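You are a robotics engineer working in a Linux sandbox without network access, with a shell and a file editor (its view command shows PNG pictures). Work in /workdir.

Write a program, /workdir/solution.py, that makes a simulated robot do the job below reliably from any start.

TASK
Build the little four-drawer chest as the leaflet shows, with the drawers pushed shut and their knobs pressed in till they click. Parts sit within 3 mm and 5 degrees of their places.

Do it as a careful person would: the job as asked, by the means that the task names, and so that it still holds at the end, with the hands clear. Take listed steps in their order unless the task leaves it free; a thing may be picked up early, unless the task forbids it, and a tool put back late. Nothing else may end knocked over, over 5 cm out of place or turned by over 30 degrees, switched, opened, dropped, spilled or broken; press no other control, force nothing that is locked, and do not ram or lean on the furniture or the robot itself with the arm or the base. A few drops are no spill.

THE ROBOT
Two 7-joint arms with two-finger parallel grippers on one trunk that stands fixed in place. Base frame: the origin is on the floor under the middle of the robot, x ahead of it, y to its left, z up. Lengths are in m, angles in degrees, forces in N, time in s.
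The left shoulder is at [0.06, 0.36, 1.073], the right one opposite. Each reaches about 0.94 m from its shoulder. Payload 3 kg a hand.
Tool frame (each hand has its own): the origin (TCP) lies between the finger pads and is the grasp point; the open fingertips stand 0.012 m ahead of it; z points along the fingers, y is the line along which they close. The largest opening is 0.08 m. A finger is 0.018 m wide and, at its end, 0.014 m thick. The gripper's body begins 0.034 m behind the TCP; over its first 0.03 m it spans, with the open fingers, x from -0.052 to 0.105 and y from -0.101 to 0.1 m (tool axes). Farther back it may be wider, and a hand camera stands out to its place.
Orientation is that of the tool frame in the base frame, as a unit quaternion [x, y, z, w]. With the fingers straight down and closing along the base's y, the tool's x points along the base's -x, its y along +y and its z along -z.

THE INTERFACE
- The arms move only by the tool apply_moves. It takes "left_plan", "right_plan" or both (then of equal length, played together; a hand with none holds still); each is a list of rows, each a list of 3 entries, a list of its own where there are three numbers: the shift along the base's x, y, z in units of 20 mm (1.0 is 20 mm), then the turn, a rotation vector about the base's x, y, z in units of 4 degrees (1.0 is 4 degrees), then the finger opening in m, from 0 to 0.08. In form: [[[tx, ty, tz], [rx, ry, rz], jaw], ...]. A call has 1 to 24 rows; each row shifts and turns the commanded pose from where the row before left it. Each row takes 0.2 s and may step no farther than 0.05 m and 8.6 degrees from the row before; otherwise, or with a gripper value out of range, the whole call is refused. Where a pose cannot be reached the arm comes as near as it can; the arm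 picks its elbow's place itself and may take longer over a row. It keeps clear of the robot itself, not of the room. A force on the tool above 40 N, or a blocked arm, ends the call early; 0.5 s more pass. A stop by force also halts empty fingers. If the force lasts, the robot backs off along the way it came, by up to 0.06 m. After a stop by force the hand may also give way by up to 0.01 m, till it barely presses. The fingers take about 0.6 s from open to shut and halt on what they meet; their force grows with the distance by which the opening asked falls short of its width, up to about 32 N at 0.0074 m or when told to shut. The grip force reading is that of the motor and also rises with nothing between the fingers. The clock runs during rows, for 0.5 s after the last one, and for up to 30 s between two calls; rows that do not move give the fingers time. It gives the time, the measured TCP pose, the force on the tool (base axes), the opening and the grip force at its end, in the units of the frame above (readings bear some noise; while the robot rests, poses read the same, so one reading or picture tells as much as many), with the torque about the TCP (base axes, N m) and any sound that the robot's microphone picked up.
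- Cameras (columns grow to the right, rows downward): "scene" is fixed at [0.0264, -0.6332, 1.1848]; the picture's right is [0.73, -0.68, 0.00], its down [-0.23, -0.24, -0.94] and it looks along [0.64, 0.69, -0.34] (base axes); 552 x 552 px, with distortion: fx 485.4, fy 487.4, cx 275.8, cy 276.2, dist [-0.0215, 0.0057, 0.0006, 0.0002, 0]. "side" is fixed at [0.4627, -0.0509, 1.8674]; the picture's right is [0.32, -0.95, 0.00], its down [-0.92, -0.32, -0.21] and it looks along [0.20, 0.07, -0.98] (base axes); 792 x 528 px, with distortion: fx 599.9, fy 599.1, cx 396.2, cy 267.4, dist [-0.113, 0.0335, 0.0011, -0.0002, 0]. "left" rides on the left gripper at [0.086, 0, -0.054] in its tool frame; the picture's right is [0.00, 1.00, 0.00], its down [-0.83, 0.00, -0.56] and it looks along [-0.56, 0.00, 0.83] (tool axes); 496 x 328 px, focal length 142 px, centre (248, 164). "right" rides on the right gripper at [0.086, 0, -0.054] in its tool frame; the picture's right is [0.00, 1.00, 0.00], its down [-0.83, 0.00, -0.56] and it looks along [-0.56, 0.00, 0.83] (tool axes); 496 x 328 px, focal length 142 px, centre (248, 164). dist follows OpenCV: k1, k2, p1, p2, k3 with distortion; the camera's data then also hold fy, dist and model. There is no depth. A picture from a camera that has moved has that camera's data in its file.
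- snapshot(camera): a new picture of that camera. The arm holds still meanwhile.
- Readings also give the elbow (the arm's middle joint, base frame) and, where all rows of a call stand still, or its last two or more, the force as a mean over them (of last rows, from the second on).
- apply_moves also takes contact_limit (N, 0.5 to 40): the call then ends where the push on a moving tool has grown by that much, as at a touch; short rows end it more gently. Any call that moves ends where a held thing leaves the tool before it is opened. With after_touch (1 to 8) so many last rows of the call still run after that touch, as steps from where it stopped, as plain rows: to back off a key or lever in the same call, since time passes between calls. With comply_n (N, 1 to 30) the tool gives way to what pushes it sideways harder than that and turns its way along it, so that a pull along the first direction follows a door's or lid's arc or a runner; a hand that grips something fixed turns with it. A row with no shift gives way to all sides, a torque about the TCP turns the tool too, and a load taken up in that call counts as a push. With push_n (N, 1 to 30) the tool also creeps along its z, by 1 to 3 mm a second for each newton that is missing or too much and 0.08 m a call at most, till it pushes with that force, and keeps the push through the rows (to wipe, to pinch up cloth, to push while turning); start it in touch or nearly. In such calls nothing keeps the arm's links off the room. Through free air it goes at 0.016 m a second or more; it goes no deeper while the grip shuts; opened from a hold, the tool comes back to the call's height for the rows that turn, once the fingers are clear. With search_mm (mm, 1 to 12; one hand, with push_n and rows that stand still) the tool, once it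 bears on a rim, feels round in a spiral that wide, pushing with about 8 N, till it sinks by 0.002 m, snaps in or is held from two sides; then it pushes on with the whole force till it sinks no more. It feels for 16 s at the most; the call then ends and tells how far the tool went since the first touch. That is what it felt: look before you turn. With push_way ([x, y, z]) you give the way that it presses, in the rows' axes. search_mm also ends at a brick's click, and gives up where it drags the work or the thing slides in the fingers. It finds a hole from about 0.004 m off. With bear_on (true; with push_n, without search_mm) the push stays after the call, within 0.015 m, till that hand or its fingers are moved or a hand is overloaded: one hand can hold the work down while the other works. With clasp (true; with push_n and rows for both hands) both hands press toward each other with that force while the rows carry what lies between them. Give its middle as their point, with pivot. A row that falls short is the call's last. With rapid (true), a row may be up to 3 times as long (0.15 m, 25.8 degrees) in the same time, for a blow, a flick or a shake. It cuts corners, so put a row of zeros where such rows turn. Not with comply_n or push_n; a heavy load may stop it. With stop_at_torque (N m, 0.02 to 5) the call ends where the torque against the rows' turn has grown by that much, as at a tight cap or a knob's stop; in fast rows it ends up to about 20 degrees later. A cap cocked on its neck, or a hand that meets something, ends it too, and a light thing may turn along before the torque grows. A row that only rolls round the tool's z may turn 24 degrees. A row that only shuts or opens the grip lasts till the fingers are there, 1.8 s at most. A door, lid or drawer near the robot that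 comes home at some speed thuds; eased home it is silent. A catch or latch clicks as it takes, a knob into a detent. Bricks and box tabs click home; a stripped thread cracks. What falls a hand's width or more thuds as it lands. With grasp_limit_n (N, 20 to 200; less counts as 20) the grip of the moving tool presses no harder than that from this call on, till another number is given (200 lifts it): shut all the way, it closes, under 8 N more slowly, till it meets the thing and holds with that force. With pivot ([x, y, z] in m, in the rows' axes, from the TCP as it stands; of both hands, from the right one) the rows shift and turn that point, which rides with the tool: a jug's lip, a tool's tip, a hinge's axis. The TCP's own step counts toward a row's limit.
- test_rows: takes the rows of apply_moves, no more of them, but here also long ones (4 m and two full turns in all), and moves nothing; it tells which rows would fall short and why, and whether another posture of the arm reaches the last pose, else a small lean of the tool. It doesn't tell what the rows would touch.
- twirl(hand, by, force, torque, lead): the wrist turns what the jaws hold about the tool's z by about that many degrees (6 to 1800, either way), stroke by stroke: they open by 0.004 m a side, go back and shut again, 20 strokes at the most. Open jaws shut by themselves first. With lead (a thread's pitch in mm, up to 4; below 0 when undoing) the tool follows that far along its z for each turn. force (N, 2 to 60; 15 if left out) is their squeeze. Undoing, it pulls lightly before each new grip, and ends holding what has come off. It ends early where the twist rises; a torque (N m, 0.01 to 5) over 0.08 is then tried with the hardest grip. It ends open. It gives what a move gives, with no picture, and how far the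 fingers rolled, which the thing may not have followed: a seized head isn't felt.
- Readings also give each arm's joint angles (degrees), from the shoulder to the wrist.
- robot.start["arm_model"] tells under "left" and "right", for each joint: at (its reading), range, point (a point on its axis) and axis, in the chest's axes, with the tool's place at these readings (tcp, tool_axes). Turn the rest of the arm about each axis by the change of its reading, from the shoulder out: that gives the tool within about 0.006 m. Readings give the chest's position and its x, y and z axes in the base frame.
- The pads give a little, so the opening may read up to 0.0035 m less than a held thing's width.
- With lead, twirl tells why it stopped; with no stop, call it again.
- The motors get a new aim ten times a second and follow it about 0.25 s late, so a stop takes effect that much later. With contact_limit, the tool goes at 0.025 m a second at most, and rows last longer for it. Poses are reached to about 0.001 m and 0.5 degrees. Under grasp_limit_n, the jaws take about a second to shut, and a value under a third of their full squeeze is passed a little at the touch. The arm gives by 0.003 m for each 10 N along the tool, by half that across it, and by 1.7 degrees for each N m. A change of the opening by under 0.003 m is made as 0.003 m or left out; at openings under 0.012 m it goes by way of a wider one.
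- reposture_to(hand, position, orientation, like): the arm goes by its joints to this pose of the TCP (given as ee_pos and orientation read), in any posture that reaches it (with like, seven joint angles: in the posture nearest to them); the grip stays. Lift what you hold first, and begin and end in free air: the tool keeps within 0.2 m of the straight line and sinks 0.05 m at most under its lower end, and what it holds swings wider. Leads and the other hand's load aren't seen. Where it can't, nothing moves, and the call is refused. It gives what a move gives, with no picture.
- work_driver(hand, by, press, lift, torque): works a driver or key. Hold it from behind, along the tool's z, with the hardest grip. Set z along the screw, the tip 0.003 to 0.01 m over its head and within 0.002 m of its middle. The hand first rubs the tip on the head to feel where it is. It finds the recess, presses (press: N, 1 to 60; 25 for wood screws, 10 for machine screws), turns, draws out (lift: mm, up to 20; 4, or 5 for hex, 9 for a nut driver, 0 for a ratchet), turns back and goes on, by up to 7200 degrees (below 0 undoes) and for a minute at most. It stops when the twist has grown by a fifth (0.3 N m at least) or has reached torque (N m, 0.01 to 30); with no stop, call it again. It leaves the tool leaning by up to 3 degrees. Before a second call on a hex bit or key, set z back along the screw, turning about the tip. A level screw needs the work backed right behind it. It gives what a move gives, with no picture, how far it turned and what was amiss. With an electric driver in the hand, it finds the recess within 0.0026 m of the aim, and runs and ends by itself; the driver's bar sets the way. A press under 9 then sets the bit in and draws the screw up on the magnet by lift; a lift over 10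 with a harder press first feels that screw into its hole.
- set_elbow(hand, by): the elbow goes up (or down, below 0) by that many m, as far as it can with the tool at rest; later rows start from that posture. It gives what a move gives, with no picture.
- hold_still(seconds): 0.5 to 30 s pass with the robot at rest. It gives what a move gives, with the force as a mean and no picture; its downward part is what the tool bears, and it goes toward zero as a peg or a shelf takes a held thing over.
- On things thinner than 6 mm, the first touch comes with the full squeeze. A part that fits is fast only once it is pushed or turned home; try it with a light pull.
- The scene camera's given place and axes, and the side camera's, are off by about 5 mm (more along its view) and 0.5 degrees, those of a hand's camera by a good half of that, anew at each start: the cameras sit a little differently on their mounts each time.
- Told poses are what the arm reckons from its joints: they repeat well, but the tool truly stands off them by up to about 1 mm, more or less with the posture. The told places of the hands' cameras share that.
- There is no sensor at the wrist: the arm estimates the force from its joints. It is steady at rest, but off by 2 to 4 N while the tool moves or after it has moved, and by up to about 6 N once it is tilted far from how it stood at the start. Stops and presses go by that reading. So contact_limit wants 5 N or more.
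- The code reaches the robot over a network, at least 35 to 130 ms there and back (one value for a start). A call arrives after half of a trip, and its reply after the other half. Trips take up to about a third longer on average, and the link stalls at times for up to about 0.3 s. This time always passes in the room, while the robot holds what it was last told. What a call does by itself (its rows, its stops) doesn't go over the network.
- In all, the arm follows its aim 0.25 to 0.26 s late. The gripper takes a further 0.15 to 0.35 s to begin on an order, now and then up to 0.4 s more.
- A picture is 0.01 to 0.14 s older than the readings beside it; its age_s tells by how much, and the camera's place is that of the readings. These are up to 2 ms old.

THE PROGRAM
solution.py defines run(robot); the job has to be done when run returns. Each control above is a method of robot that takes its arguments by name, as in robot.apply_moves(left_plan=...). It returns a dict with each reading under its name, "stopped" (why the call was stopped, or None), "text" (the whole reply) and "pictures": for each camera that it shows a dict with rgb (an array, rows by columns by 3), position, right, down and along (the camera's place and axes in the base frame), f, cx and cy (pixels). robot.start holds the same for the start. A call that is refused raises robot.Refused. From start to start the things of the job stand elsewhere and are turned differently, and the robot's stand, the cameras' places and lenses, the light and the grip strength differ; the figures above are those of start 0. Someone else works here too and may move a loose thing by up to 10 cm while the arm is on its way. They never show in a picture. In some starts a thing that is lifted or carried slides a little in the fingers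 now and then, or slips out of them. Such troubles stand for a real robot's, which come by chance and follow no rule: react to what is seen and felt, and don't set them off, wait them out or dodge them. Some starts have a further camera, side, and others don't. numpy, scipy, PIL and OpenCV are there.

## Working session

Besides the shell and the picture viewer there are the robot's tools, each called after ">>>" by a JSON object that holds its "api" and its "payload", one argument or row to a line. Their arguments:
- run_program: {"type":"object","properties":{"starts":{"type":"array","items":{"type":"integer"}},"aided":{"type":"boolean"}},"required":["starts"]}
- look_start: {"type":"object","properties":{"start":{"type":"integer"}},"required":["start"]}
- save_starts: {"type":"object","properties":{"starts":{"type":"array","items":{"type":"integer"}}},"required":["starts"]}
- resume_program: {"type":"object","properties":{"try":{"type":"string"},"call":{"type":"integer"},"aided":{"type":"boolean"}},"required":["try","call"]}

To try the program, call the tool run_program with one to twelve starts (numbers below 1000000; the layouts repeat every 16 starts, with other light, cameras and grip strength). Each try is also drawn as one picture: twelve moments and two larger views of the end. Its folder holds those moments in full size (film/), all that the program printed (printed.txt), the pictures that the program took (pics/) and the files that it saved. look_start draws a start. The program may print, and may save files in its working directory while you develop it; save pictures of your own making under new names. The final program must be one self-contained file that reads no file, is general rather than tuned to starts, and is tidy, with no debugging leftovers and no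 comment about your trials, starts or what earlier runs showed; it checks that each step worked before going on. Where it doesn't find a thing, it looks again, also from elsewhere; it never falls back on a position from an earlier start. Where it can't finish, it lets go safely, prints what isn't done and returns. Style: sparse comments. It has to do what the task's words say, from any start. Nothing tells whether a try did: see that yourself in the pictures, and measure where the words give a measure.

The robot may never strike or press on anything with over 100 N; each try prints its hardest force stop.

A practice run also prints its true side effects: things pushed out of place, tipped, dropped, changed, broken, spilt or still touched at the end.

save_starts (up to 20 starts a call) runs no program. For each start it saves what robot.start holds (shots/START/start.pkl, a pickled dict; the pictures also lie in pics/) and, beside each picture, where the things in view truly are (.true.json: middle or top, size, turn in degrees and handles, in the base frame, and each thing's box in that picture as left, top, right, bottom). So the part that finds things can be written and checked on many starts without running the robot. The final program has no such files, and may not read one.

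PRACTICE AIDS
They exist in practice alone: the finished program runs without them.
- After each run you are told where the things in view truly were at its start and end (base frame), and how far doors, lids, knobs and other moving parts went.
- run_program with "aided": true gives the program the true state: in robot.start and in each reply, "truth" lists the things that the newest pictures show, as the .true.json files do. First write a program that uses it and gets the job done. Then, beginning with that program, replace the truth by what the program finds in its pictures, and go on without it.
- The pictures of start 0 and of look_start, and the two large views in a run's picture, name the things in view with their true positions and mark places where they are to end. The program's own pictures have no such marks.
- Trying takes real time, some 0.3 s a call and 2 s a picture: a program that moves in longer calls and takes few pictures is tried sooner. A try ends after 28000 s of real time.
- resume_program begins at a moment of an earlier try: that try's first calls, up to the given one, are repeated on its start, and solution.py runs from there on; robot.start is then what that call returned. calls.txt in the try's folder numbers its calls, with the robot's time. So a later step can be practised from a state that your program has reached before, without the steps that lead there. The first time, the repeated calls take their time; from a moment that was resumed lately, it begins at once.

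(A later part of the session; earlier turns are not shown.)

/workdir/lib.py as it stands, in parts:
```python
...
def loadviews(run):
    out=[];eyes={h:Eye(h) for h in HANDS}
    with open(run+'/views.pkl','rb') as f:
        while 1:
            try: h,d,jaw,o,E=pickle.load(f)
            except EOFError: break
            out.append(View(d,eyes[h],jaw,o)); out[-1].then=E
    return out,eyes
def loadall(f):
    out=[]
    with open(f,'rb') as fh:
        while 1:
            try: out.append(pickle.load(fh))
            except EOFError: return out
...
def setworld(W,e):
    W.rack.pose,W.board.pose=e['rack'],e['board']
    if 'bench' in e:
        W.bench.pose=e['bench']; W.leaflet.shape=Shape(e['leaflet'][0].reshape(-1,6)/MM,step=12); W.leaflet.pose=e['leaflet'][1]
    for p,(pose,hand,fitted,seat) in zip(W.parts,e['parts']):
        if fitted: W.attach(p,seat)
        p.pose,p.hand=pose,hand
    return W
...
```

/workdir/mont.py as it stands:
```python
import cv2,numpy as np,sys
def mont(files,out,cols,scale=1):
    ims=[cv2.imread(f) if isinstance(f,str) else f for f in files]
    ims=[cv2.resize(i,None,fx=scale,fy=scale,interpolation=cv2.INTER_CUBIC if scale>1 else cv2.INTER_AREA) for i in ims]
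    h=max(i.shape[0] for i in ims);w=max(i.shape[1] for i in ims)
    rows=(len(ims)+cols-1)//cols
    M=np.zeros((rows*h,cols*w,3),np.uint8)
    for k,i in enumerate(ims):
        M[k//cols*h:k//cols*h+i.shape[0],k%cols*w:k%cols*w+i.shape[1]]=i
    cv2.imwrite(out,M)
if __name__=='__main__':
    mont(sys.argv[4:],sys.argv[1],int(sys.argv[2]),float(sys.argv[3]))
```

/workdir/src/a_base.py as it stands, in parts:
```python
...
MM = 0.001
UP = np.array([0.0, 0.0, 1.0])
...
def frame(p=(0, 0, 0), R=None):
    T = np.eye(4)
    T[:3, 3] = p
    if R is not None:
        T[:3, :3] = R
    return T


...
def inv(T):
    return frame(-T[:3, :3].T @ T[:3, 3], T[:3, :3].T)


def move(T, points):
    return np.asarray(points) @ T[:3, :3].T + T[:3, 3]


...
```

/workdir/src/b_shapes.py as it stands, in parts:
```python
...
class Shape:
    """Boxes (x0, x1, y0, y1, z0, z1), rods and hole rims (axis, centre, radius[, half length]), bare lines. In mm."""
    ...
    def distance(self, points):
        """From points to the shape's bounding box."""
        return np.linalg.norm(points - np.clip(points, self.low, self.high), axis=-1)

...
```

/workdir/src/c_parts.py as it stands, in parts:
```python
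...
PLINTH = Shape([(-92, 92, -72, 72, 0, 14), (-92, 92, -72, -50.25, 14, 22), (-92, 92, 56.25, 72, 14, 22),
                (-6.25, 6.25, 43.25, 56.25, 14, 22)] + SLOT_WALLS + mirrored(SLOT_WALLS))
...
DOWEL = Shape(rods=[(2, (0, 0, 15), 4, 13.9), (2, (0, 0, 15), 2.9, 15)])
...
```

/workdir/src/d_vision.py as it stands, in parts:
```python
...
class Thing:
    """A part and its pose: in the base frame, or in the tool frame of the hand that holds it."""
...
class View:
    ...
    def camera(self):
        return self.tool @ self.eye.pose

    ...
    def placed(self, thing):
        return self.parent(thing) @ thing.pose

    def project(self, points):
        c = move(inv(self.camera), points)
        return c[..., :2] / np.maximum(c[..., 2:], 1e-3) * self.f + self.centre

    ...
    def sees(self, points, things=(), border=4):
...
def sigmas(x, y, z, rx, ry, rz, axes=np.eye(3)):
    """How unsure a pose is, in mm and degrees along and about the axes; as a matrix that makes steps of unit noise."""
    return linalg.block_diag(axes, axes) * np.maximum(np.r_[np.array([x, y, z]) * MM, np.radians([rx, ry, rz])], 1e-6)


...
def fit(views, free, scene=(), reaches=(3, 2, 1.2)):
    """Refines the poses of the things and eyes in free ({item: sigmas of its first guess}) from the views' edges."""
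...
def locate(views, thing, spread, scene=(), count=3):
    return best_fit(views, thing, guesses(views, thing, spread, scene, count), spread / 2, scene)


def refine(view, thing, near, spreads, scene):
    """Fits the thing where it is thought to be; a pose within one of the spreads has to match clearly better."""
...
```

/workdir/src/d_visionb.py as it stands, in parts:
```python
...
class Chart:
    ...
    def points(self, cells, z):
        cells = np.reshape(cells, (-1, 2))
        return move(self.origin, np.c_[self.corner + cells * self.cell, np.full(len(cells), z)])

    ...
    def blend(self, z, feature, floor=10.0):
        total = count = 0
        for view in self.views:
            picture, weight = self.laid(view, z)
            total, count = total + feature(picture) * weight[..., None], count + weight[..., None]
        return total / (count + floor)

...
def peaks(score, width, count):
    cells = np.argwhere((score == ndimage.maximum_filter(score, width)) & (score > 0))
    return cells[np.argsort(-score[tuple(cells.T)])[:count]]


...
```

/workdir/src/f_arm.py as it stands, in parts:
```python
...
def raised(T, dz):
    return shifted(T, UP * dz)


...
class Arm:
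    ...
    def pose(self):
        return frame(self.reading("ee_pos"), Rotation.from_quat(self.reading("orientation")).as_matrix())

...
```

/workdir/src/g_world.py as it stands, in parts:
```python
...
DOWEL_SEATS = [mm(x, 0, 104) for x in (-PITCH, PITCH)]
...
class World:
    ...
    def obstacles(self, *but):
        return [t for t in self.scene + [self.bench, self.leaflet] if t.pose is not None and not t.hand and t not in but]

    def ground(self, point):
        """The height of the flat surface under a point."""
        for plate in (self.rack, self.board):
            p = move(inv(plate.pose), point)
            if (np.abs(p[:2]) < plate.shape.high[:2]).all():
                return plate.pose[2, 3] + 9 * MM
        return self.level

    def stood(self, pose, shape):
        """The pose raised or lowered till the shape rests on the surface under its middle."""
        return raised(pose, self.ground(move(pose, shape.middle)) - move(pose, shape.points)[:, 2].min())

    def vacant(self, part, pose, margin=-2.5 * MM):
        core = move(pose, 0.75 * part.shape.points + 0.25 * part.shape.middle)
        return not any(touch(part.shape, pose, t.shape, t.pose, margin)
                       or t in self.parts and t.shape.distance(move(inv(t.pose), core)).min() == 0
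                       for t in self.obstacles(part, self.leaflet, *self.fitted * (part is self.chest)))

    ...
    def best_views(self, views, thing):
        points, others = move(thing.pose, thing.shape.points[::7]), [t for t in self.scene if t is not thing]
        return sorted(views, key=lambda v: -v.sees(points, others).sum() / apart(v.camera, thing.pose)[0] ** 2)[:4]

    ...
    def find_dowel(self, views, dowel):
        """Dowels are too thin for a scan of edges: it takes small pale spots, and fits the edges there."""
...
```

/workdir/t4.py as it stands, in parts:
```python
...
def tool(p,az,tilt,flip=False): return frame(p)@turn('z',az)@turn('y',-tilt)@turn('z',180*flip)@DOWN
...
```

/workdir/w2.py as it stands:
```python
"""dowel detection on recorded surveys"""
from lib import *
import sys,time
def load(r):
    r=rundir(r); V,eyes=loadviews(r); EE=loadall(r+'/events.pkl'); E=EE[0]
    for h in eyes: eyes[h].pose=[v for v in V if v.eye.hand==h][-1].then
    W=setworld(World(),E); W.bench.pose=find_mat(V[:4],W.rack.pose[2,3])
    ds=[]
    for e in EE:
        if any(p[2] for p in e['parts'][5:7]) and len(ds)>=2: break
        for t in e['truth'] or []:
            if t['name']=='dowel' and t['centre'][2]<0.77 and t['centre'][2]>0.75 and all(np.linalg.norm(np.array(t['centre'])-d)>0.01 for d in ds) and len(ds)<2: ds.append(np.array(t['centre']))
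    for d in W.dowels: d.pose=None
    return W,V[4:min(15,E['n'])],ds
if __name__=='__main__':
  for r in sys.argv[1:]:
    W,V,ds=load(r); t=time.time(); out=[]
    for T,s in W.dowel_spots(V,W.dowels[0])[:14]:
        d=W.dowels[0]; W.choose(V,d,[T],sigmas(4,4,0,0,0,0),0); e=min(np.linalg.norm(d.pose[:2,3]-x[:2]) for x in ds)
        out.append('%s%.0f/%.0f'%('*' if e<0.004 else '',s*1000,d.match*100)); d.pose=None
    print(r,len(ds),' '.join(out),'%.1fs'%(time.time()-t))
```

```bash
cd /workdir && cat src/h_mover.py
```

```text
# ---------------------------------------------------------------- moving among the things

REST_POSTURE = np.radians([0, -6, 0, 130, 0, 55, 0])
HAND_BODY = [(-24, 24, -105, 105, -106, -33), (-55, -20, -19, 19, -83, -39), (20, 90, -15, 15, -101, -60),
             (74, 96, -14, 14, -62, -45), (80, 107, -14, 14, -80, -57), (-48, 48, -48, 48, -230, -106)]


@functools.lru_cache(None)
def hand_shape(jaw_mm):
    j = jaw_mm / 2
    finger = [(-9, 9, j, j + 14.5, -6, 12.4), (-10.5, 10.5, j + 2, j + 20, -14, -6), (-11, 11, j + 6, j + 26, -36, -14)]
    return Shape(finger + [(a, b, -d, -c, e, f) for a, b, c, d, e, f in finger] + HAND_BODY, step=4)


def hand_at(T, jaw):
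    return Thing("hand", hand_shape(round(jaw / MM)), T)


def clear(poses, jaw, things, margin=MM, held=None):
    """Whether the hand, and what it holds, keeps off the things at all these poses."""
    movers = [hand_at(np.eye(4), jaw)] + [held] * bool(held)
    return not any(touch(m.shape, T @ m.pose, t.shape, t.pose, margin) for T in poses for m in movers for t in things)


def in_range(arm, poses):
    return all(np.linalg.norm(move(T, (0, 0, -0.21)) - arm.chain.shoulder) < 0.81 for T in poses)


class Mover:
    """Picks arms, postures and routes. An option is (arm, the tool poses it has to follow, a note for the caller)."""

    def __init__(self, robot):
        self.robot, self.world, self.arms = robot, World(), make_arms(robot)
        self.steadying = None

    def obstacles(self, arm, *but):
        other = arm.other
        return self.world.obstacles(*but) + [hand_at(other.pose, other.jaw)] * (other is self.steadying)

    def nearest_arms(self, *poses):
        return sorted(self.arms, key=lambda arm: max(np.linalg.norm(T[:3, 3] - arm.chain.shoulder) for T in poses))

    def home(self, arm):
        heading, (x, y, _) = yaw_of(self.world.bench.pose), arm.chain.shoulder
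        return flat(x, y, self.world.level + 0.33, heading) @ tool_at((0.35, 0, 0.02), 0)

    def aloft(self, arm, T):
        """A pose over T that is high enough, and far enough from the leaflet, for the arm to change its posture."""
        bench = self.world.bench.pose
        x, y, _ = move(inv(bench), T[:3, 3])
        if arm.other is self.steadying:
            y = (y + move(inv(bench), self.home(arm)[:3, 3])[1]) / 2
        return frame(move(bench, (min(x, 0.1), y, 0.32)), T[:3, :3])

    def routes(self, arm, B):
        """Ways to B that keep clear of things: across at the level of either end, or as little above it as may be."""
        A, things, jaw = arm.pose, self.obstacles(arm), max(arm.jaw, arm.width)
        d, levels = between(A, B), sorted((A[2, 3], B[2, 3]), reverse=True)
        inward, along = self.world.bench.pose[:3, :2].T
        bends = [inward * (inward @ d[:3]), along * (along @ d[:3]), d[:3] / 2 - 0.08 * inward]
        for margin, low in itertools.product((0.011, 0.002), levels[:1 + int(abs(d[2]) > 0.03)]):
            vias = [[]] + [[nudged(A, np.r_[bend, d[3:] / 2])] for bend in bends]
            for z in np.arange(low, max(low + 0.01, self.world.level + 0.42), 0.012):
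                if not vias or z > low + 0.01 and not clear([at_height(A, z), at_height(B, z)], jaw, things, 0):
                    break
                blocked = []
                for via in vias:
                    legs = [at_height(T, z) for T in [A, *via, B]]
                    checked = [A] * int(z < A[2, 3]) + legs + [B] * int(z < B[2, 3])
                    if clear(sampled(checked, 0.015, 8), jaw, things, margin, arm.held):
                        yield legs + [B]
                    else:
                        blocked.append(via)
                vias = blocked

    def route(self, arm, B):
        return next((way for way in self.routes(arm, B) if arm.can_follow(*way)), None)

    def try_travel(self, arm, T, jaw=None):
        way = self.route(arm, T)
        if way:
            arm.go(*way, pace=0.03 if arm.held else 0.045, jaw=jaw)
        off, angle = apart(arm.pose, T)
        return off < 0.006 and angle < 3

    def travel(self, arm, T):
        if not self.try_travel(arm, T):
            raise Trouble(f"the {arm.hand} hand did not get to its place")

    def retire(self, arm):
        home = self.home(arm)
        if arm is not self.steadying and apart(arm.pose, home)[0] > 0.03:
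            arm.raise_elbow()
            if not self.try_travel(arm, home) and not arm.held:
                self.reposture(arm, home, REST_POSTURE)

    def reposture(self, arm, T, like):
        here, home = arm.pose, self.home(arm)[:3, 3]
        starts = [self.aloft(arm, here), frame(home, here[:3, :3]), frame((home + here[:3, 3]) / 2 + 0.07 * UP, here[:3, :3])]
        try:
            return any(self.try_travel(arm, start) for start in starts) and bool(arm.reposture(T, like))
        except Trouble:
            return False

    def ease(self, arm, poses, q):
        """For each posture at the first pose: its least margin, in degrees, while it follows the poses."""
        things = self.world.obstacles(self.world.leaflet)
        worst = np.full(len(q), 25.0)
        for T in sampled(poses, 0.08, 20)[1:] or poses:
            alive = worst > 0
            if not alive.any():
                break
            q = q.copy()
            q[alive], reached, joints = arm.chain.solve(T, q[alive], 5)
            forearm = np.linspace(joints[:, 3], joints[:, 5], 4, axis=1)
            room = np.min([t.shape.distance(move(inv(t.pose), forearm)) for t in things], (0, 2)) - 0.07
            elbow = np.minimum(joints[:, 3, 2] - arm.chain.shoulder[2] + 0.06, 0.115 - arm.chain.swing(joints))
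            worst[alive] = np.min([worst[alive], arm.chain.margin(q[alive]), room * 500, elbow * 200], 0) * reached
        return worst

    def postures(self, arm, poses):
        """Postures at the first pose from which the arm can follow the poses, the easiest first."""
        if not in_range(arm, poses):
            return []
        seeds = np.random.default_rng(0).uniform(*arm.chain.limits.T, (32, 7)) * (0.3, 0.5, 0.2, 1, 1, 0.8, 1)
        seeds[:, 0] += np.arctan2(*(poses[0][:2, 3] - arm.chain.shoulder[:2])[::-1])
        q, reached, _ = arm.chain.solve(poses[0], seeds, 30)
        q = q[reached & (np.abs(q[:, 2]) < 1.2)]
        ease = self.ease(arm, poses[:1] + poses, q)
        kept = []
        for i in np.argsort(10 * np.abs(q[:, 2]) + 2 * np.abs(q[:, 4]) - ease):
            if ease[i] > 3 and all(np.abs(q[i] - other).max() > 0.5 for other in kept):
                kept.append(q[i])
        return kept

    def can_do(self, arm, poses):
        way = self.route(arm, poses[0])
        return way is not None and arm.can_follow(*way, *poses[1:])

    def choose(self, options):
        """The first option that its arm can follow, after a change of posture if need be; None if there is none."""
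        later = []
        for arm in set(self.arms) - {self.steadying}:
            arm.raise_elbow()
        for option in options:
            arm, poses, _ = option
            if not in_range(arm, poses):
                continue
            levels = (max(arm.pose[2, 3], self.world.level + 0.18), poses[0][2, 3] + 0.03)
            ways = ([arm.pose, at_height(arm.pose, z), at_height(poses[0], z)] + poses for z in levels)
            if any(self.ease(arm, way, arm.joints[None])[0] > 3 for way in ways):
                self.retire(arm.other)
                if self.can_do(arm, poses):
                    return option
            later.append(option)
            if len(later) % 6 == 0 and (option := self.choose_posture(later[-6:])):
                return option
        return self.choose_posture(later[len(later) // 6 * 6:])

    def choose_posture(self, options):
        for option in options:
            arm, poses, _ = option
            high = self.aloft(arm, poses[0])
            for q in [] if arm.held else self.postures(arm, [high, raised(poses[0], 0.07)] + poses)[:2]:
                self.retire(arm.other)
                if self.reposture(arm, high, q) and self.can_do(arm, poses):
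                    return option
```

```bash
cd /workdir && cat > w7.py <<'E'
"""dowel finding on recorded surveys: w7.py [runs]"""
from w2 import *
from multiprocessing import Pool
def one(r):
    W,V,ds=load(r); s=r+' '
    for d in W.dowels:
        W.find_dowel(V,d)
        s+=' none' if d.pose is None else ' %s'%np.round(min((x[:2]-d.pose[:2,3] for x in ds),key=np.linalg.norm)*1e3,1)
    return s+'  n%d'%len(ds)
if __name__=='__main__':
    runs=sys.argv[1:] or [r[5:] for r in sorted(glob.glob('runs/02[67]*')+glob.glob('runs/0[3-9]*')) if glob.glob(r+'/events.pkl')]
    print('\n'.join(Pool(6).map(one,runs)))
E
nproc; time python3 w7.py; python3 - <<'E'
import sys; sys.path.insert(0,'/workdir')
from w2 import *
W,V,ds=load('030_start24'); print(ds)
ims=[]
for d in ds:
  row=[]
  for v in sorted(V,key=lambda v:np.linalg.norm(v.camera[:3,3]-d)+1*(not v.sees(d[None],())[0]))[:6]:
    u,w=v.project(d[None])[0]; im=cv2.getRectSubPix(v.rgb,(40,40),(float(u),float(w)))[::-1,::-1,::-1]
    row.append(cv2.resize(np.clip(im*1.2,0,255).astype(np.uint8),None,fx=5,fy=5,interpolation=cv2.INTER_CUBIC))
  ims.append(np.hstack(row))
cv2.imwrite('/tmp/a.png',np.vstack(ims))
E
```

```text
2
026_start0  [-0.8  0.2] [ 0.3 -1.1]  n2
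026_start12  [-0.8 -0.2] [193.  -82.4]  n2
026_start2  [-0.  -0.1] [0.4 0.5]  n2
026_start7  [-0.6 -1.9] [ 0.  -0.2]  n2
027_start12  [-1.2  0.2] [192.9 -82.8]  n2
027_start14  [-0.6 -1.5] [-1.3 -1.5]  n2
027_start2  [0.2 0.2] [0.6 0.6]  n2
027_start5  [-0.2 -0. ] [-0.6 -0.2]  n2
027_start7  [-0.3 -1. ] [ 0.6 -1. ]  n2
027_start9  [-0.1 -0.7] [-0.  -0.7]  n2
030_start17  [-2.  -0.7] [-1.9 -0.4]  n2
030_start19  [-0.9  0.1] [-0.1  0.7]  n2
030_start20  [ 0.9 -0. ] [0.6 1.6]  n2
030_start22  [0.6 0.1] [0.  0.4]  n2
030_start24  [0.4 0.6] none  n2
030_start26  [-0.6 -0.9] [ 0.1 -1.8]  n2
[array([0.771, 0.176, 0.764]), array([0.691, 0.069, 0.755])]
real	0m20.821s
user	0m37.582s
sys	0m3.222s
```

View /tmp/a.png

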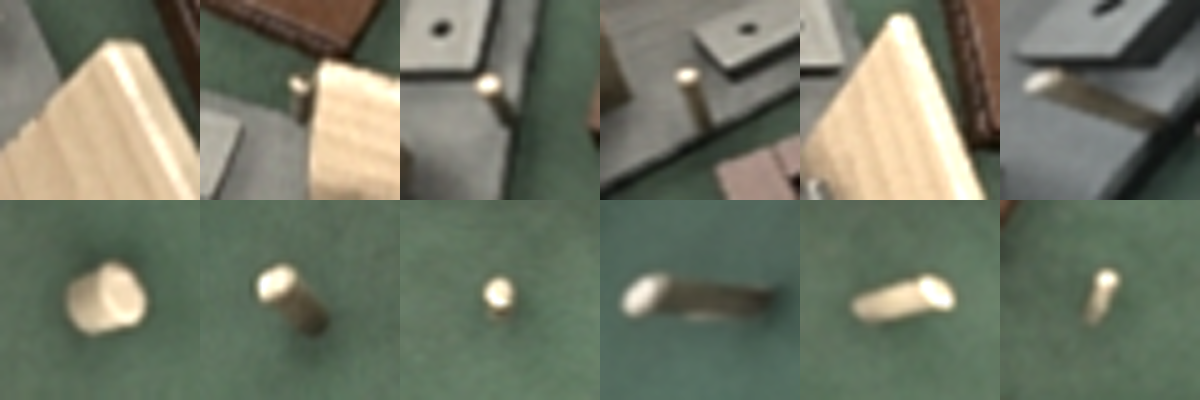

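```bash
cd /workdir && cat > w8.py <<'E'
from w2 import *
for r in sys.argv[1:]:
    W,views,ds=load(r); self=W; dowel=W.dowels[0]
    print(r,[ (np.round(move(inv(W.rack.pose),d)*1e3,1),np.round(move(inv(W.bench.pose),d)*1e3)) for d in ds])
    others = [part for part in self.obstacles(dowel) if part in self.parts]
    chart = self.chart(views, others)
    score = cv2.GaussianBlur(np.minimum(*(chart.blend(z, paleness) for z in (0.016, 0.027))), (0, 0), 1)
    score -= np.maximum(*(cv2.morphologyEx(score, cv2.MORPH_OPEN, np.ones(n)) for n in ((1, 13), (13, 1))))
    score -= 2 * ndimage.median_filter(score, 15)
    for k,cell in enumerate(peaks(score, 7, 40)):
        dowel.pose = self.stood(frame(chart.points(cell, 0)[0]), DOWEL)
        e=min(np.linalg.norm(dowel.pose[:2,3]-x[:2]) for x in ds)
        room = min(part.shape.distance(move(inv(part.pose) @ dowel.pose, DOWEL.middle / 2)) for part in others)
        if e<0.012 or k<6:
            z0=dowel.pose[2,3]
            locate(self.best_views(views, dowel), dowel, sigmas(8, 8, 0, 0, 0, 0), self.scene)
            pose = self.stood(dowel.pose, DOWEL)
            print(k,'e%.0f s%.3f room%.0f m%.2f n%d z%.0f->%.0f'%(e*1e3,score[tuple(cell)],room*1e3,dowel.match,dowel.count,z0*1e3,pose[2,3]*1e3),self.vacant(dowel, raised(pose, 4 * MM), -1.5 * MM))
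E
python3 w8.py 030_start24 027_start12; python3 - <<'E'
import sys; sys.path.insert(0,'/workdir')
from w2 import *
W,V,ds=load('027_start12'); print(ds)
ims=[]
for d in ds:
  row=[]
  for v in sorted(V,key=lambda v:np.linalg.norm(v.camera[:3,3]-d)+1*(not v.sees(d[None],())[0]))[:6]:
    u,w=v.project(d[None])[0]; im=cv2.getRectSubPix(v.rgb,(40,40),(float(u),float(w)))[::-1,::-1,::-1]
    row.append(cv2.resize(np.clip(im*1.2,0,255).astype(np.uint8),None,fx=5,fy=5,interpolation=cv2.INTER_CUBIC))
  ims.append(np.hstack(row))
cv2.imwrite('/tmp/a.png',np.vstack(ims))
E
grep "TROUBLE" runs/027_start12*/trace.txt | head -5
```

```text
030_start24 [(array([144.1,  11.1,  24.6]), array([176., 128.,  25.])), (array([246.6, -74.6,  15.6]), array([96., 21., 16.]))]
0 e1 s0.183 room61 m0.81 n80 z739->739 True
1 e192 s0.160 room0 m0.43 n89 z748->748 False
2 e336 s0.131 room0 m0.48 n96 z748->748 False
3 e264 s0.111 room0 m0.70 n66 z748->748 False
4 e406 s0.096 room0 m0.30 n98 z748->748 True
5 e190 s0.088 room0 m0.67 n40 z748->748 False
37 e5 s0.026 room33 m0.78 n74 z739->748 True
027_start12 [(array([165.8, 117. ,  14.5]), array([293., 101.,  15.])), (array([ 426.7, -132.2,   14.5]), array([  45., -161.,   15.]))]
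0 e160 s0.137 room1 m0.90 n41 z749->749 False
1 e209 s0.131 room19 m0.70 n24 z749->749 True
2 e5 s0.130 room58 m0.75 n104 z740->740 True
3 e78 s0.116 room0 m0.47 n81 z749->749 False
4 e174 s0.102 room0 m0.45 n96 z749->749 False
5 e115 s0.098 room0 m0.53 n31 z749->749 False
[array([0.838, 0.051, 0.755]), array([ 0.589, -0.21 ,  0.755])]
# TROUBLE the middle panel slipped out of the fingers
# TROUBLE the top slipped out of the fingers
# TROUBLE no way to take a knob
# TROUBLE the fingers met something on their way to the knob
# TROUBLE the knob was not found
```

View /tmp/a.png

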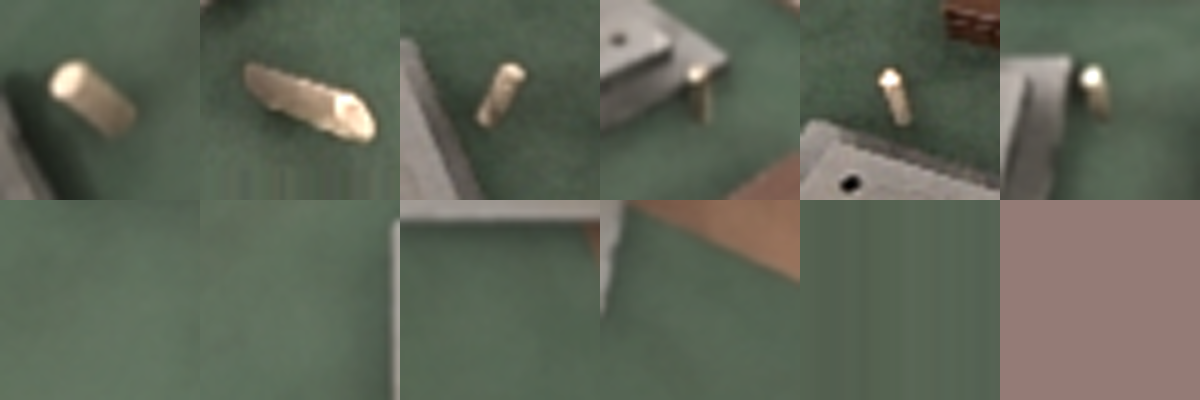

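```bash
cd /workdir && ls shots | tr '\n' ' '; ls shots/8 shots/8/pics 2>/dev/null | tr '\n' ' '; python3 - <<'E'
import glob,json,numpy as np
for n in range(16):
    ds=set()
    for f in glob.glob('/workdir/shots/%d/**/*.true.json'%n,recursive=True):
        d=json.load(open(f)); d=d if isinstance(d,list) else d.get('things',d)
        for t in d:
            if t['name']=='dowel': ds.add(tuple(t['centre']))
    print(n,ds)
E
```

```text
0 1 10 100 1001 11 12 13 14 15 16 17 18 19 2 20 2002 21 3 3003 33 4 4004 49 5 5005 6 6006 7 7007 8 9 shots/8: pics start.pkl  shots/8/pics: 000_left.json 000_left.png 000_left.true.json 000_right.json 000_right.png 000_right.true.json 000_scene.json 000_scene.png 000_scene.true.json 000_side.json 000_side.png 000_side.true.json 0 {(0.738, 0.23, 0.764), (0.643, 0.185, 0.764)}
1 {(0.725, -0.261, 0.764), (0.468, -0.349, 0.755)}
2 {(0.656, 0.157, 0.755), (0.676, 0.13, 0.755)}
3 {(0.785, 0.235, 0.764), (0.724, 0.146, 0.755)}
4 {(0.642, 0.033, 0.755), (0.752, 0.129, 0.764)}
5 {(0.638, 0.125, 0.755), (0.626, 0.1, 0.755)}
6 {(0.822, 0.157, 0.755), (0.741, 0.236, 0.764)}
7 {(0.686, 0.199, 0.764), (0.774, 0.16, 0.755)}
8 {(0.771, 0.176, 0.764), (0.691, 0.069, 0.755)}
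9 {(0.697, 0.024, 0.755), (0.79, 0.194, 0.764)}
10 {(0.628, 0.207, 0.755), (0.733, 0.267, 0.764)}
11 {(0.721, 0.098, 0.755)}
12 {(0.838, 0.051, 0.755)}
13 {(0.694, 0.076, 0.755), (0.698, 0.045, 0.755)}
14 {(0.633, 0.095, 0.755), (0.661, 0.107, 0.755)}
15 {(0.683, 0.049, 0.755), (0.685, -0.006, 0.755)}
```

```bash
cd /workdir && cat > w9.py <<'E'
"""dowel detector variants"""
from w2 import *
from multiprocessing import Pool
def truth(n):
    ds=set()
    for f in glob.glob('/workdir/shots/%d/pics/*.true.json'%(n%16)):
        d=json.load(open(f)); d=d if isinstance(d,list) else d.get('things',d)
        ds|={tuple(t['centre']) for t in d if t['name']=='dowel'}
    if n%16==12: ds.add((0.6455,0.133,0.764))
    return [np.array(d) for d in ds]
def shine(rgb):
    r,g,b=np.log(cv2.GaussianBlur(rgb,(0,0),0.7)+15).transpose(2,0,1)
    disc=cv2.getStructuringElement(cv2.MORPH_ELLIPSE,(7,7))
    return np.clip(cv2.morphologyEx(r,cv2.MORPH_TOPHAT,disc),0,0.7)[...,None]
def clean(score,k=2):
    score=cv2.GaussianBlur(score,(0,0),1)
    score -= np.maximum(*(cv2.morphologyEx(score, cv2.MORPH_OPEN, np.ones(n)) for n in ((1, 13), (13, 1))))
    return score-k*ndimage.median_filter(score,15)
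VAR={'old':lambda c,l:clean(np.minimum(*(c.blend(z,paleness) for z in (0.016,0.027)))),
 'p18/29':lambda c,l:clean(np.minimum(*(c.blend(l+z,paleness) for z in (0.018,0.029)))),
 'p29':lambda c,l:clean(c.blend(l+0.029,paleness)),
 'top':lambda c,l:clean(c.blend(l+0.03,shine)),
 'top*p':lambda c,l:clean(np.sqrt(c.blend(l+0.03,shine)*c.blend(l+0.024,paleness))),
 }
def one(r):
    W,views,_=load(r); ds=truth(int(r.split('start')[1])); dowel=W.dowels[0]
    others=[p for p in W.obstacles(dowel) if p in W.parts]; chart=W.chart(views,others); s='%-12s'%r[4:]
    for name,f in VAR.items():
        C=[]
        for l in (0,0.009):
            score=f(chart,l)
            for cell in peaks(score,7,60):
                p=chart.points(cell,l)[0]
                if min(abs(W.ground(p+0.004*np.array(d))-p[2]) for d in ((1,0,0),(-1,0,0),(0,1,0),(0,-1,0)))>2*MM: continue
                if min(part.shape.distance(move(inv(part.pose),p+UP*0.0075)) for part in others)<5*MM: continue
                C.append((score[tuple(cell)],[np.linalg.norm(p[:2]-d[:2]) for d in ds]))
        t=[max([c[0] for c in C if c[1][i]<0.007],default=0) for i in range(len(ds))]
        s+=' | %3.0f %3.0f /%3.0f'%(min(t)*1e3,max(t)*1e3,1e3*max(c[0] for c in C if min(c[1])>0.012))
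    return s
if __name__=='__main__':
    runs=sys.argv[1:] or [r[5:] for r in sorted(glob.glob('runs/02[67]*')+glob.glob('runs/0[3-9]*')) if glob.glob(r+'/events.pkl')]
    print(list(VAR)); print('\n'.join(Pool(2).map(one,runs)))
E
time python3 w9.py
```

```text
['old', 'p18/29', 'p29', 'top', 'top*p']
start0       | 122 159 / 57 | 145 175 / 62 | 154 186 / 87 | 468 473 /298 | 272 300 /161
start12      | 116 135 / 44 | 145 164 / 53 | 135 178 / 88 | 382 431 /274 | 250 264 /156
start2       | 148 162 / 69 | 143 159 / 43 | 148 151 / 89 | 441 443 /240 | 259 264 /133
start7       |   0 101 / 44 | 114 148 / 45 | 131 134 / 81 | 363 489 /302 | 219 262 /130
start12      | 130 131 / 47 | 144 170 / 52 | 151 183 / 70 | 432 446 /262 | 256 269 /147
start14      | 105 153 / 66 | 110 156 / 64 | 147 161 /110 | 436 460 /288 | 248 280 /158
start2       | 146 163 / 60 | 136 149 / 43 | 125 148 / 88 | 375 481 /259 | 247 270 /155
start5       | 193 194 / 81 | 192 194 / 90 | 170 190 /100 | 536 560 /277 | 322 335 /182
start7       | 118 146 / 46 | 128 152 / 45 | 134 145 / 88 | 386 480 /312 | 223 262 /115
start9       | 134 184 / 68 | 127 182 / 75 | 131 182 / 83 | 359 548 /293 | 215 326 /162
start17      | 163 176 / 44 | 175 181 / 44 | 154 187 / 85 | 431 482 /209 | 287 294 / 87
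start19      | 134 161 / 52 | 132 168 / 51 | 131 198 / 79 | 412 427 /289 | 232 277 /119
start20      |  93 173 / 53 | 113 176 / 40 | 115 182 / 73 | 408 511 /296 | 216 300 /153
start22      | 151 151 / 60 | 152 163 / 45 | 164 190 / 80 | 409 518 /317 | 277 282 /110
start24      |  26 183 / 54 |  65 184 / 43 | 107 189 /114 | 339 538 /276 | 178 324 /141
start26      | 156 157 / 64 | 151 165 / 73 | 155 181 /106 | 367 517 /305 | 238 309 /182
real	0m39.685s
user	1m16.657s
sys	0m1.348s
```

```bash
cd /workdir && cat > q3.py <<'E'
"""held dowel: x from the picture with z from the grasp; hole from its rim"""
from lib import *
import sys
HOLE=Shape(holes=[(2,(0,0,14),4.25)])
for r in sorted(glob.glob('runs/02[67]*')+glob.glob('runs/03*')):
    if not glob.glob(r+'/events.pkl'): continue
    ev=loadall(r+'/events.pkl'); V,eyes=loadviews(r); s=r[5:16]; g=None
    for k,e in enumerate(ev[:-1]):
        if e['i'] in (5,6) and e['kind']=='sight': g=None; cnt=0
        if e['i'] in (5,6) and e['kind']=='held' and e['truth'] and ev[k+1]['i']==0:
            if g is None: g=e['before']; s+='\n    '
            cnt+=1
            if cnt>2: continue
            v=V[e['n']]; v.eye.pose=e['eye']; W=setworld(World(),ev[k+1]); W.chest.pose=ev[k+1]['after']; p=W.parts[e['i']]; p.pose=g; R=v.tool[:3,:3]
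            ax=g[:3,:3]; pads=np.cross([0,1,0],ax[:,2]); A=np.c_[pads,[0,1,0],ax[:,2]]
            m=refine(v,p,sigmas(2,0.7,0,0,0,0,A),[sigmas(7,0,0,0,0,0,A)],W.scene)
            c=move(v.placed(p),DOWEL.middle); d=min((np.array(t['centre'])-c for t in e['truth'] if t['name']=='dowel'),key=np.linalg.norm)
            seat=min(DOWEL_SEATS,key=lambda S:np.linalg.norm((W.chest.pose@S)[:3,3]-c)); h=Thing('hole',HOLE,W.chest.pose@seat); h0=h.pose
            fit([v],{h:sigmas(2,2,0,0,0,0)},W.scene,(3,2,1.2))
            pl=[t for t in e['truth'] if t['name']=='chest plinth'][0]; dp=np.array(pl['centre'])-move(W.chest.pose,PLINTH.middle)
            B=R@A
            s+=' m%.2f dx%s err%s hole m%.2f %s |'%(m,np.round(((p.pose-g)[:3,3]@A*1e3)[:2],1),np.round(((d-dp)@B*1e3),1),h.match,np.round(((h.pose-h0)[:3,3]@W.chest.pose[:3,:3]*1e3)[:2],1))
    print(s)
E
python3 q3.py
```

```text
026_start0
     m0.82 dx[-0.6 -0.1] err[-1.7  0.5 -0. ] hole m1.00 [-0.1 -0.1] | m1.00 dx[-0.5 -0. ] err[-1.8  0.2 -0.6] hole m0.75 [ 0.1 -0.3] |
     m0.92 dx[ 0.2 -0.1] err[ 0.1  0.6 -0.8] hole m1.00 [0.2 0.2] | m0.84 dx[ 0.2 -0.1] err[-0.6  0.4 -0.6] hole m1.00 [0.3 0.1] |
026_start12
     m0.96 dx[ 0.1 -0. ] err[ 0.3  0.3 -0.4] hole m0.67 [ 0.3 -0. ] | m0.96 dx[0.1 0. ] err[-0.1 -0.2 -0.1] hole m0.61 [ 0.3 -0.2] |
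     m0.87 dx[0.5 0.1] err[-0.4 -0.7 -0.2] hole m1.00 [ 0.1 -0.1] | m0.81 dx[0.7 0. ] err[-1.7  0.2 -0.1] hole m1.00 [ 0.  -0.1] |
026_start2
     m0.75 dx[-0.2 -0. ] err[-0.4  0.1  0.5] hole m1.00 [-0.1  0.1] | m0.90 dx[-0.2 -0.1] err[ 0.6  0.2 -0.9] hole m1.00 [-0.1  0.1] |
     m0.83 dx[1.1 0.1] err[-1.2  0.1  0.7] hole m1.00 [0.  0.2] | m0.80 dx[1.  0.1] err[-1.3  0.5  0.8] hole m1.00 [-0.   0.1] |
026_start7
027_start12
     m0.91 dx[-0.4  0.2] err[-0.7 -0.2 -0.3] hole m1.00 [ 0.1 -0. ] | m0.86 dx[-0.4  0.2] err[-0.7 -0.3 -0.1] hole m1.00 [ 0.1 -0. ] |
     m0.72 dx[0.3 0.2] err[-1.4 -0.2 -0.1] hole m1.00 [ 0.  -0.1] | m0.80 dx[0.6 0.1] err[-1.4  0.1  0.3] hole m1.00 [ 0.  -0.1] |
027_start14
     m0.70 dx[-0.4 -0.1] err[-1.2  0.1 -0.3] hole m0.72 [0.1 0. ] | m0.82 dx[-0.3 -0.1] err[-0.7 -0.3  0.5] hole m0.78 [-0.1  0. ] |
     m0.51 dx[0.1 0.1] err[-0.7  0.8  0.5] hole m0.67 [-0.2  0.1] | m0.90 dx[-0.   0.2] err[-0.6  0.3  0.8] hole m0.78 [0.  0.2] |
027_start2
     m0.76 dx[-0.1 -0. ] err[ 0.3 -0.5  0.2] hole m1.00 [-0.   0.1] | m0.68 dx[-0. -0.] err[ 0.5  0.4 -0.7] hole m0.78 [0.1 0. ] |
     m0.84 dx[ 0.3 -0.3] err[-0.6 -0.5 -0. ] hole m1.00 [0.1 0.2] | m0.97 dx[ 0.5 -0.2] err[-0.3 -0.3  0.5] hole m1.00 [0. 0.] |
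027_start5
     m0.90 dx[-0.3 -0. ] err[-0.3  0.2 -0.9] hole m1.00 [0. 0.] | m0.84 dx[-0.3 -0. ] err[-0.3  0.2 -0.3] hole m1.00 [0.1 0.1] |
     m1.00 dx[-1.   0.2] err[-1.2 -0.7 -1.3] hole m1.00 [0.8 0.2] | m0.89 dx[-0.8  0.2] err[-1.1 -0.2 -1.6] hole m1.00 [0.8 0.1] |
027_start7
     m0.68 dx[ 1.  -0.3] err[-0.6  0.5 -0.2] hole m0.56 [-0.4 -0. ] | m0.61 dx[ 0.9 -0.3] err[-0.4  1.   0.1] hole m0.53 [-0.2  0.2] |
     m0.64 dx[ 0.8 -0.2] err[ 0.4 -0.7  0. ] hole m1.00 [ 0.2 -0.1] | m0.80 dx[ 1.2 -0.2] err[-0.5 -0.7  0.5] hole m1.00 [0.1 0.1] |
027_start9
     m0.85 dx[ 0.7 -0. ] err[-0.1 -0.  -0.7] hole m1.00 [-0.1  0.1] | m1.00 dx[-1.8 -0.1] err[ 2.2  0.2 -0.4] hole m1.00 [-0.1  0. ] |
     m1.00 dx[0.1 0.1] err[-0.3  0.3  0.3] hole m1.00 [-0.  0.] | m1.00 dx[0.2 0.1] err[-0.6 -0.2  0.5] hole m1.00 [-0.1  0.3] |
030_start17
     m0.86 dx[ 0.4 -0.2] err[-1.2  0.4  0.5] hole m1.00 [-0.1  0. ] | m0.86 dx[ 0.4 -0.2] err[-1.3  1.3  0.9] hole m1.00 [ 0.  -0.1] |
     m0.95 dx[-2.3  0. ] err[-2.  -0.3  0.5] hole m1.00 [0.5 0. ] | m0.94 dx[ 0.3 -0.1] err[-4.   0.7  0.5] hole m0.67 [0.4 0. ] |
030_start19
     m1.00 dx[-0.1 -0.2] err[-0.4 -0.1 -0.7] hole m1.00 [0.1 0.1] | m1.00 dx[-0.  -0.1] err[ 0.2  0.4 -0.6] hole m0.69 [ 0.2 -0. ] |
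     m1.00 dx[ 0.5 -0.3] err[-1.3  0.  -0. ] hole m0.33 [-1.  -0.1] | m0.86 dx[ 0.5 -0.4] err[-1.7  0.4  0.5] hole m0.31 [-1.2  0.1] |
030_start20
     m0.96 dx[0.3 0.1] err[-0.   0.6 -0.8] hole m1.00 [-0.3 -0. ] | m0.96 dx[0.3 0.1] err[ 0.2  0.3 -0.1] hole m1.00 [-0.3  0.1] |
     m1.00 dx[-0.4 -0.2] err[ 0.3 -0.5  0.2] hole m0.58 [ 0. -0.] | m1.00 dx[-0.5 -0.2] err[1.1 0.1 0.2] hole m0.64 [-0.1  0. ] |
030_start22
     m0.93 dx[0.4 0.2] err[-0.2 -0.6 -0.8] hole m1.00 [-0.1  0. ] | m0.86 dx[0.5 0.1] err[-0.1 -0.7  0. ] hole m1.00 [-0.2  0.1] |
     m1.00 dx[0.1 0.2] err[-1.  -0.2  0. ] hole m1.00 [0.2 0.2] | m1.00 dx[0.  0.2] err[-0.2  0.2  0. ] hole m1.00 [0.2 0.2] |
030_start24
     m0.85 dx[-0.1 -0.1] err[-0.1  0.7 -0.7] hole m1.00 [ 0.3 -0. ] | m0.87 dx[-0.1 -0. ] err[-0.   0.6 -0.1] hole m1.00 [0.2 0. ] |
     m0.77 dx[-0.3  0. ] err[0.8 0.4 0.1] hole m1.00 [0.2 0.2] | m0.78 dx[-1.7  0.1] err[2.1 0.2 0.5] hole m1.00 [0.1 0.3] |
030_start26
     m0.86 dx[0.5 0.6] err[-0.8 -1.   0.9] hole m1.00 [0.1 0.2] | m0.87 dx[0.6 0.6] err[-1.  -1.   0.9] hole m1.00 [0.  0.2] |
     m0.86 dx[0.2 0.4] err[-1.  -0.9 -0.5] hole m1.00 [0.6 0.4] | m0.82 dx[0.1 0.4] err[-0.5 -0.4  0.1] hole m1.00 [0.8 0.4] |
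```

```bash
cd /workdir; python3 tv.py 030_start17 50 216 | grep -v "cl: 6\|n3 {p: 8" | cut -c1-110 | head -70
```

```text
# # bring_plinth
#S v15 plinth m0.82 [624.8 -444.9 738] r[117.9] T[-0.8 -0.1 2]
#S v16 plinth m0.82 [624.8 -444.4 737.8] r[117.8] T[-0.8 -0.6 2.2]
78.8 r n1 [628.4 -443.9 777.7] r[179.8 -30.1 117.7] F[0.9 -0.3 2.5] w551 
82.2 r n24 {p: 8} [629.5 -444.5 772.1] r[-180 -30.2 118.5] F[-0.7 -1.3 4.1] w551 stopped in row 2 (right hand)
#S v17 plinth m0.83 [624.9 -444.4 737.8] r[118] T[-0.9 -0.6 2.2]
#S v18 plinth m0.77 [625 -444.7 737.6] r[118] T[-1 -0.3 2.4]
#S v19 plinth m0.88 [624.8 -444.2 737.7] r[117.9] T[-0.8 -0.8 2.3]
88.1 r n1 [628.4 -443.6 777.7] r[180 -30.2 118.1] F[1.5 0.1 2.1] w551 
93.7 r n24 {p: 8} [600.7 -403.9 773.3] r[179.9 -29.9 122] F[-0.3 -0.8 0.3] w551 stopped in row 14 (right hand)
94.4 r n4 [600.7 -404 773] r[179.9 -29.7 122] F[-0.5 -0.5 1] w551 stopped in row 1 (right hand): the force on 
#S v20 plinth m0.68 [596.5 -404.2 738] r[120.5] T[-0.5 -0.8 2]
#S v21 dowel m1.00 [470.6 -347.5 738.4] r[0] T[-2.6 -1.5 1.6]
#S v22 dowel m1.00 [470.2 -347.8 738.4] r[0] T[-2.2 -1.2 1.6]
#H v23 dowel m0.92 off [-0.1 -0.2 0.8] r[-0] T[-2.5 -1.3 2.2]
108.9 r n1 [401.4 -422.1 778.9] r[179.8 0 -179.8] F[0.2 0.7 -0.2] w072 
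110.2 r n4 {cl: 5} [401.3 -421.9 768.2] r[179.8 -0.1 -179.7] F[1.2 0.1 0] w072 TOUCH4
#S v24 dowel m1.00 [401 -421.2 738.4] r[0] T[-2 -0.8 1.6]
#S v25 plinth m0.90 [596.5 -404.9 737.9] r[120.2] T[-0.5 -0.1 2.1]
#S v26 plinth m0.89 [596.3 -404.4 737.6] r[120.2] T[-0.3 -0.6 2.4]
119.4 r n1 [600.7 -403.1 777.5] r[-179.7 -30 120.1] F[1.3 -0.4 1.1] w555 
123.8 r n24 {p: 8} [599.6 -401.5 774.9] r[179.6 -29.9 133.7] F[0.6 0.9 -0.1] w555 stopped in row 7 (right hand
#S v27 plinth m0.86 [597.4 -403.9 738.1] r[128.1] T[-0.4 -0.1 1.9]
#S v28 plinth m0.79 [597.7 -403.6 737.9] r[128.1] T[-0.7 -0.4 2.1]
#S v29 plinth m0.70 [597.5 -402.8 737.7] r[128.2] T[-0.5 -1.2 2.3]
129.7 r n1 [600.9 -402.1 777.9] r[179.8 -30.1 128.4] F[1.4 -0.8 0.8] w555 
133.3 r n24 {p: 8} [601.9 -401.5 773.3] r[180 -30 133] F[2.1 -0.2 0.4] w555 stopped in row 4 (right hand): the
#S v30 plinth m0.80 [598.2 -403.5 738.1] r[130.7] T[-0.2 -0.5 1.9]
#S v31 plinth m0.85 [598.5 -403.5 737.7] r[130.7] T[-0.5 -0.5 2.3]
#S v32 plinth m0.78 [598.1 -403.1 737.7] r[130.5] T[-0.1 -0.9 2.3]
139.4 r n1 [601.1 -402.6 777.7] r[179.9 -29.9 130.5] F[0.9 0.6 1.9] w555 
144.3 r n24 {p: 8} [599.7 -398.2 775.1] r[179.5 -30 151.5] F[1.1 -0.3 -1.4] w555 stopped in row 10 (right hand
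#S v33 plinth m0.86 [598.1 -401 738] r[145.9] T[-1.1 -0 2]
#S v34 plinth m0.88 [598.2 -401.1 738] r[145.9] T[-1.2 0.1 2]
#S v35 plinth m0.62 [597.8 -400.5 737.5] r[145.6] T[-0.8 -0.5 2.5]
150.1 r n1 [601.3 -398.5 778.2] r[-179.9 -29.7 145.5] F[0.4 -0.3 -0.2] w555 
153.9 r n24 {p: 8} [601.5 -398 772.6] r[179.4 -30 151.7] F[1 -0.5 1.2] w555 stopped in row 4 (right hand): the
#S v36 plinth m0.80 [598.9 -401 738.1] r[150.3] T[-0.9 -1 1.9]
#S v37 plinth m0.86 [599.1 -401.2 737.9] r[150.1] T[-1.1 -0.8 2.1]
#S v38 plinth m0.77 [598.5 -401.3 737.8] r[149.9] T[-0.5 -0.7 2.2]
159.6 r n1 [601.3 -399 777.2] r[-179.9 -29.9 150] F[-0.2 0 1.7] w555 
165.0 r n24 {p: 8} [596.4 -393.5 772.4] r[179.8 -29.8 175.9] F[1.2 1.8 -0.9] w555 stopped in row 12 (right han
#S v39 plinth m0.85 [594.8 -397 738] r[175] T[-0.8 -1 2]
#S v40 plinth m0.92 [595.1 -397.1 737.9] r[175] T[-1.1 -0.9 2.1]
#S v41 plinth m0.76 [594.9 -396.9 737.7] r[174.8] T[-0.9 -1.1 2.3]
170.6 r n1 [596.2 -393.3 777.5] r[179.9 -30.1 175] F[1.2 -0.1 0.6] w555 
176.4 r n24 {p: 8} [589.2 -388.5 772.5] r[179.9 -29.7 -153.9] F[1.1 2 -0.1] w555 stopped in row 15 (right hand
#S v42 plinth m0.83 [589.9 -392.4 738.2] r[-154.8] T[-0.9 -0.6 1.8]
#S v43 plinth m0.90 [590.3 -392.6 738.1] r[-154.9] T[-1.3 -0.4 1.9]
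#S v44 plinth m0.73 [589.8 -392.4 738] r[-154.9] T[-0.8 -0.6 2]
182.0 r n1 [588.9 -388.3 778] r[-180 -29.8 -154.9] F[-0.2 2 0.5] w555 
186.7 r n16 {p: 8} [585.2 -386.5 772.6] r[-179.9 -30 -137.9] F[0.4 2.5 -1.3] w555 stopped in row 9 (right hand
#S v45 plinth m0.80 [587.1 -389.7 738.2] r[-138.5] T[-1.1 -1.3 1.8]
#S v46 plinth m0.86 [587.6 -389.7 738.2] r[-138.5] T[-1.6 -1.3 1.8]
#S v47 plinth m0.79 [587 -389.7 738] r[-138.9] T[-1 -1.3 2]
192.1 r n1 [586 -386.4 778.5] r[-179.9 -30 -138.9] F[-1.2 2 -0.7] w555 
195.7 r n10 {p: 8} [585.5 -385.1 772.9] r[179.9 -29.9 -134.4] F[0.1 3 0.9] w555 stopped in row 4 (right hand):
#S v48 plinth m0.85 [587.4 -387.4 738.1] r[-135.1] T[-1.4 -0.6 1.9]
# TROUBLE the plinth does not get to its place
#S v49 plinth m0.78 [588 -387.5 738.1] r[-135.3] T[-2 -0.5 1.9]
#S v50 plinth m0.79 [587.3 -387.2 738.2] r[-135.4] T[-1.3 -0.8 1.8]
201.1 r n1 [585.6 -383.9 779] r[179.8 -30.1 -135.4] F[0.5 1.7 -1.5] w555 
204.1 r n8 {p: 8} [587.3 -383.4 772.6] r[180 -30 -132.5] F[0.7 2.3 -0.7] w555 stopped in row 3 (right hand): t
#S v51 plinth m0.87 [588.5 -385.8 738.2] r[-133.6] T[-1.5 -1.2 1.8]
#S v52 plinth m0.80 [588.7 -386 738.3] r[-133.8] T[-1.7 -1 1.7]
#S v53 plinth m0.76 [588 -386 738.1] r[-133.9] T[-1 -1 1.9]
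209.5 r n1 [586.5 -382.9 779] r[-180 -30.1 -133.9] F[-0.2 1.9 -0.8] w555 
214.0 r n8 {p: 8} [578.2 -383.3 771.9] r[-179.9 -29.6 -115.6] F[1.5 1.1 6.9] w551 
#S v54 plinth m0.88 [580.8 -385.9 738.5] r[-115.7] T[-1.8 -1.1 1.5]
# # fit_panel
```

```bash
cd /workdir && grep -n "^# #\|TROUBLE" runs/030_start20*/trace.txt | head -12 | tr '\n' ' '; echo; awk 'NR>=1' runs/030_start20*/trace.txt | grep -B1 "TROUBLE the right" | cut -c1-60
```

```text
1:# # find_bench 6:# # survey 20:# # bring_plinth 62:# # fit_panel 90:# # fit_panel 99:# TROUBLE the right side panel slipped out of the fingers 149:# TROUBLE the right side panel does not go into its seat 212:# TROUBLE the right side panel does not go into its seat 278:# # fit_panel 304:# # fit_panel 327:# # fit_dowel 372:# # fit_dowel 
198.0 l apply n5  [635.  227.7 850.6] r[ 179.7    0.1 -179.4
# TROUBLE the right side panel slipped out of the fingers
--
261.8 l apply n3  [676.4 -61.4 853. ] r[179.8   0.2 179.8] F
# TROUBLE the right side panel does not go into its seat
--
338.0 l apply n3  [676.9 -64.5 851.1] r[-179.9    1.5  179.7
# TROUBLE the right side panel does not go into its seat
```

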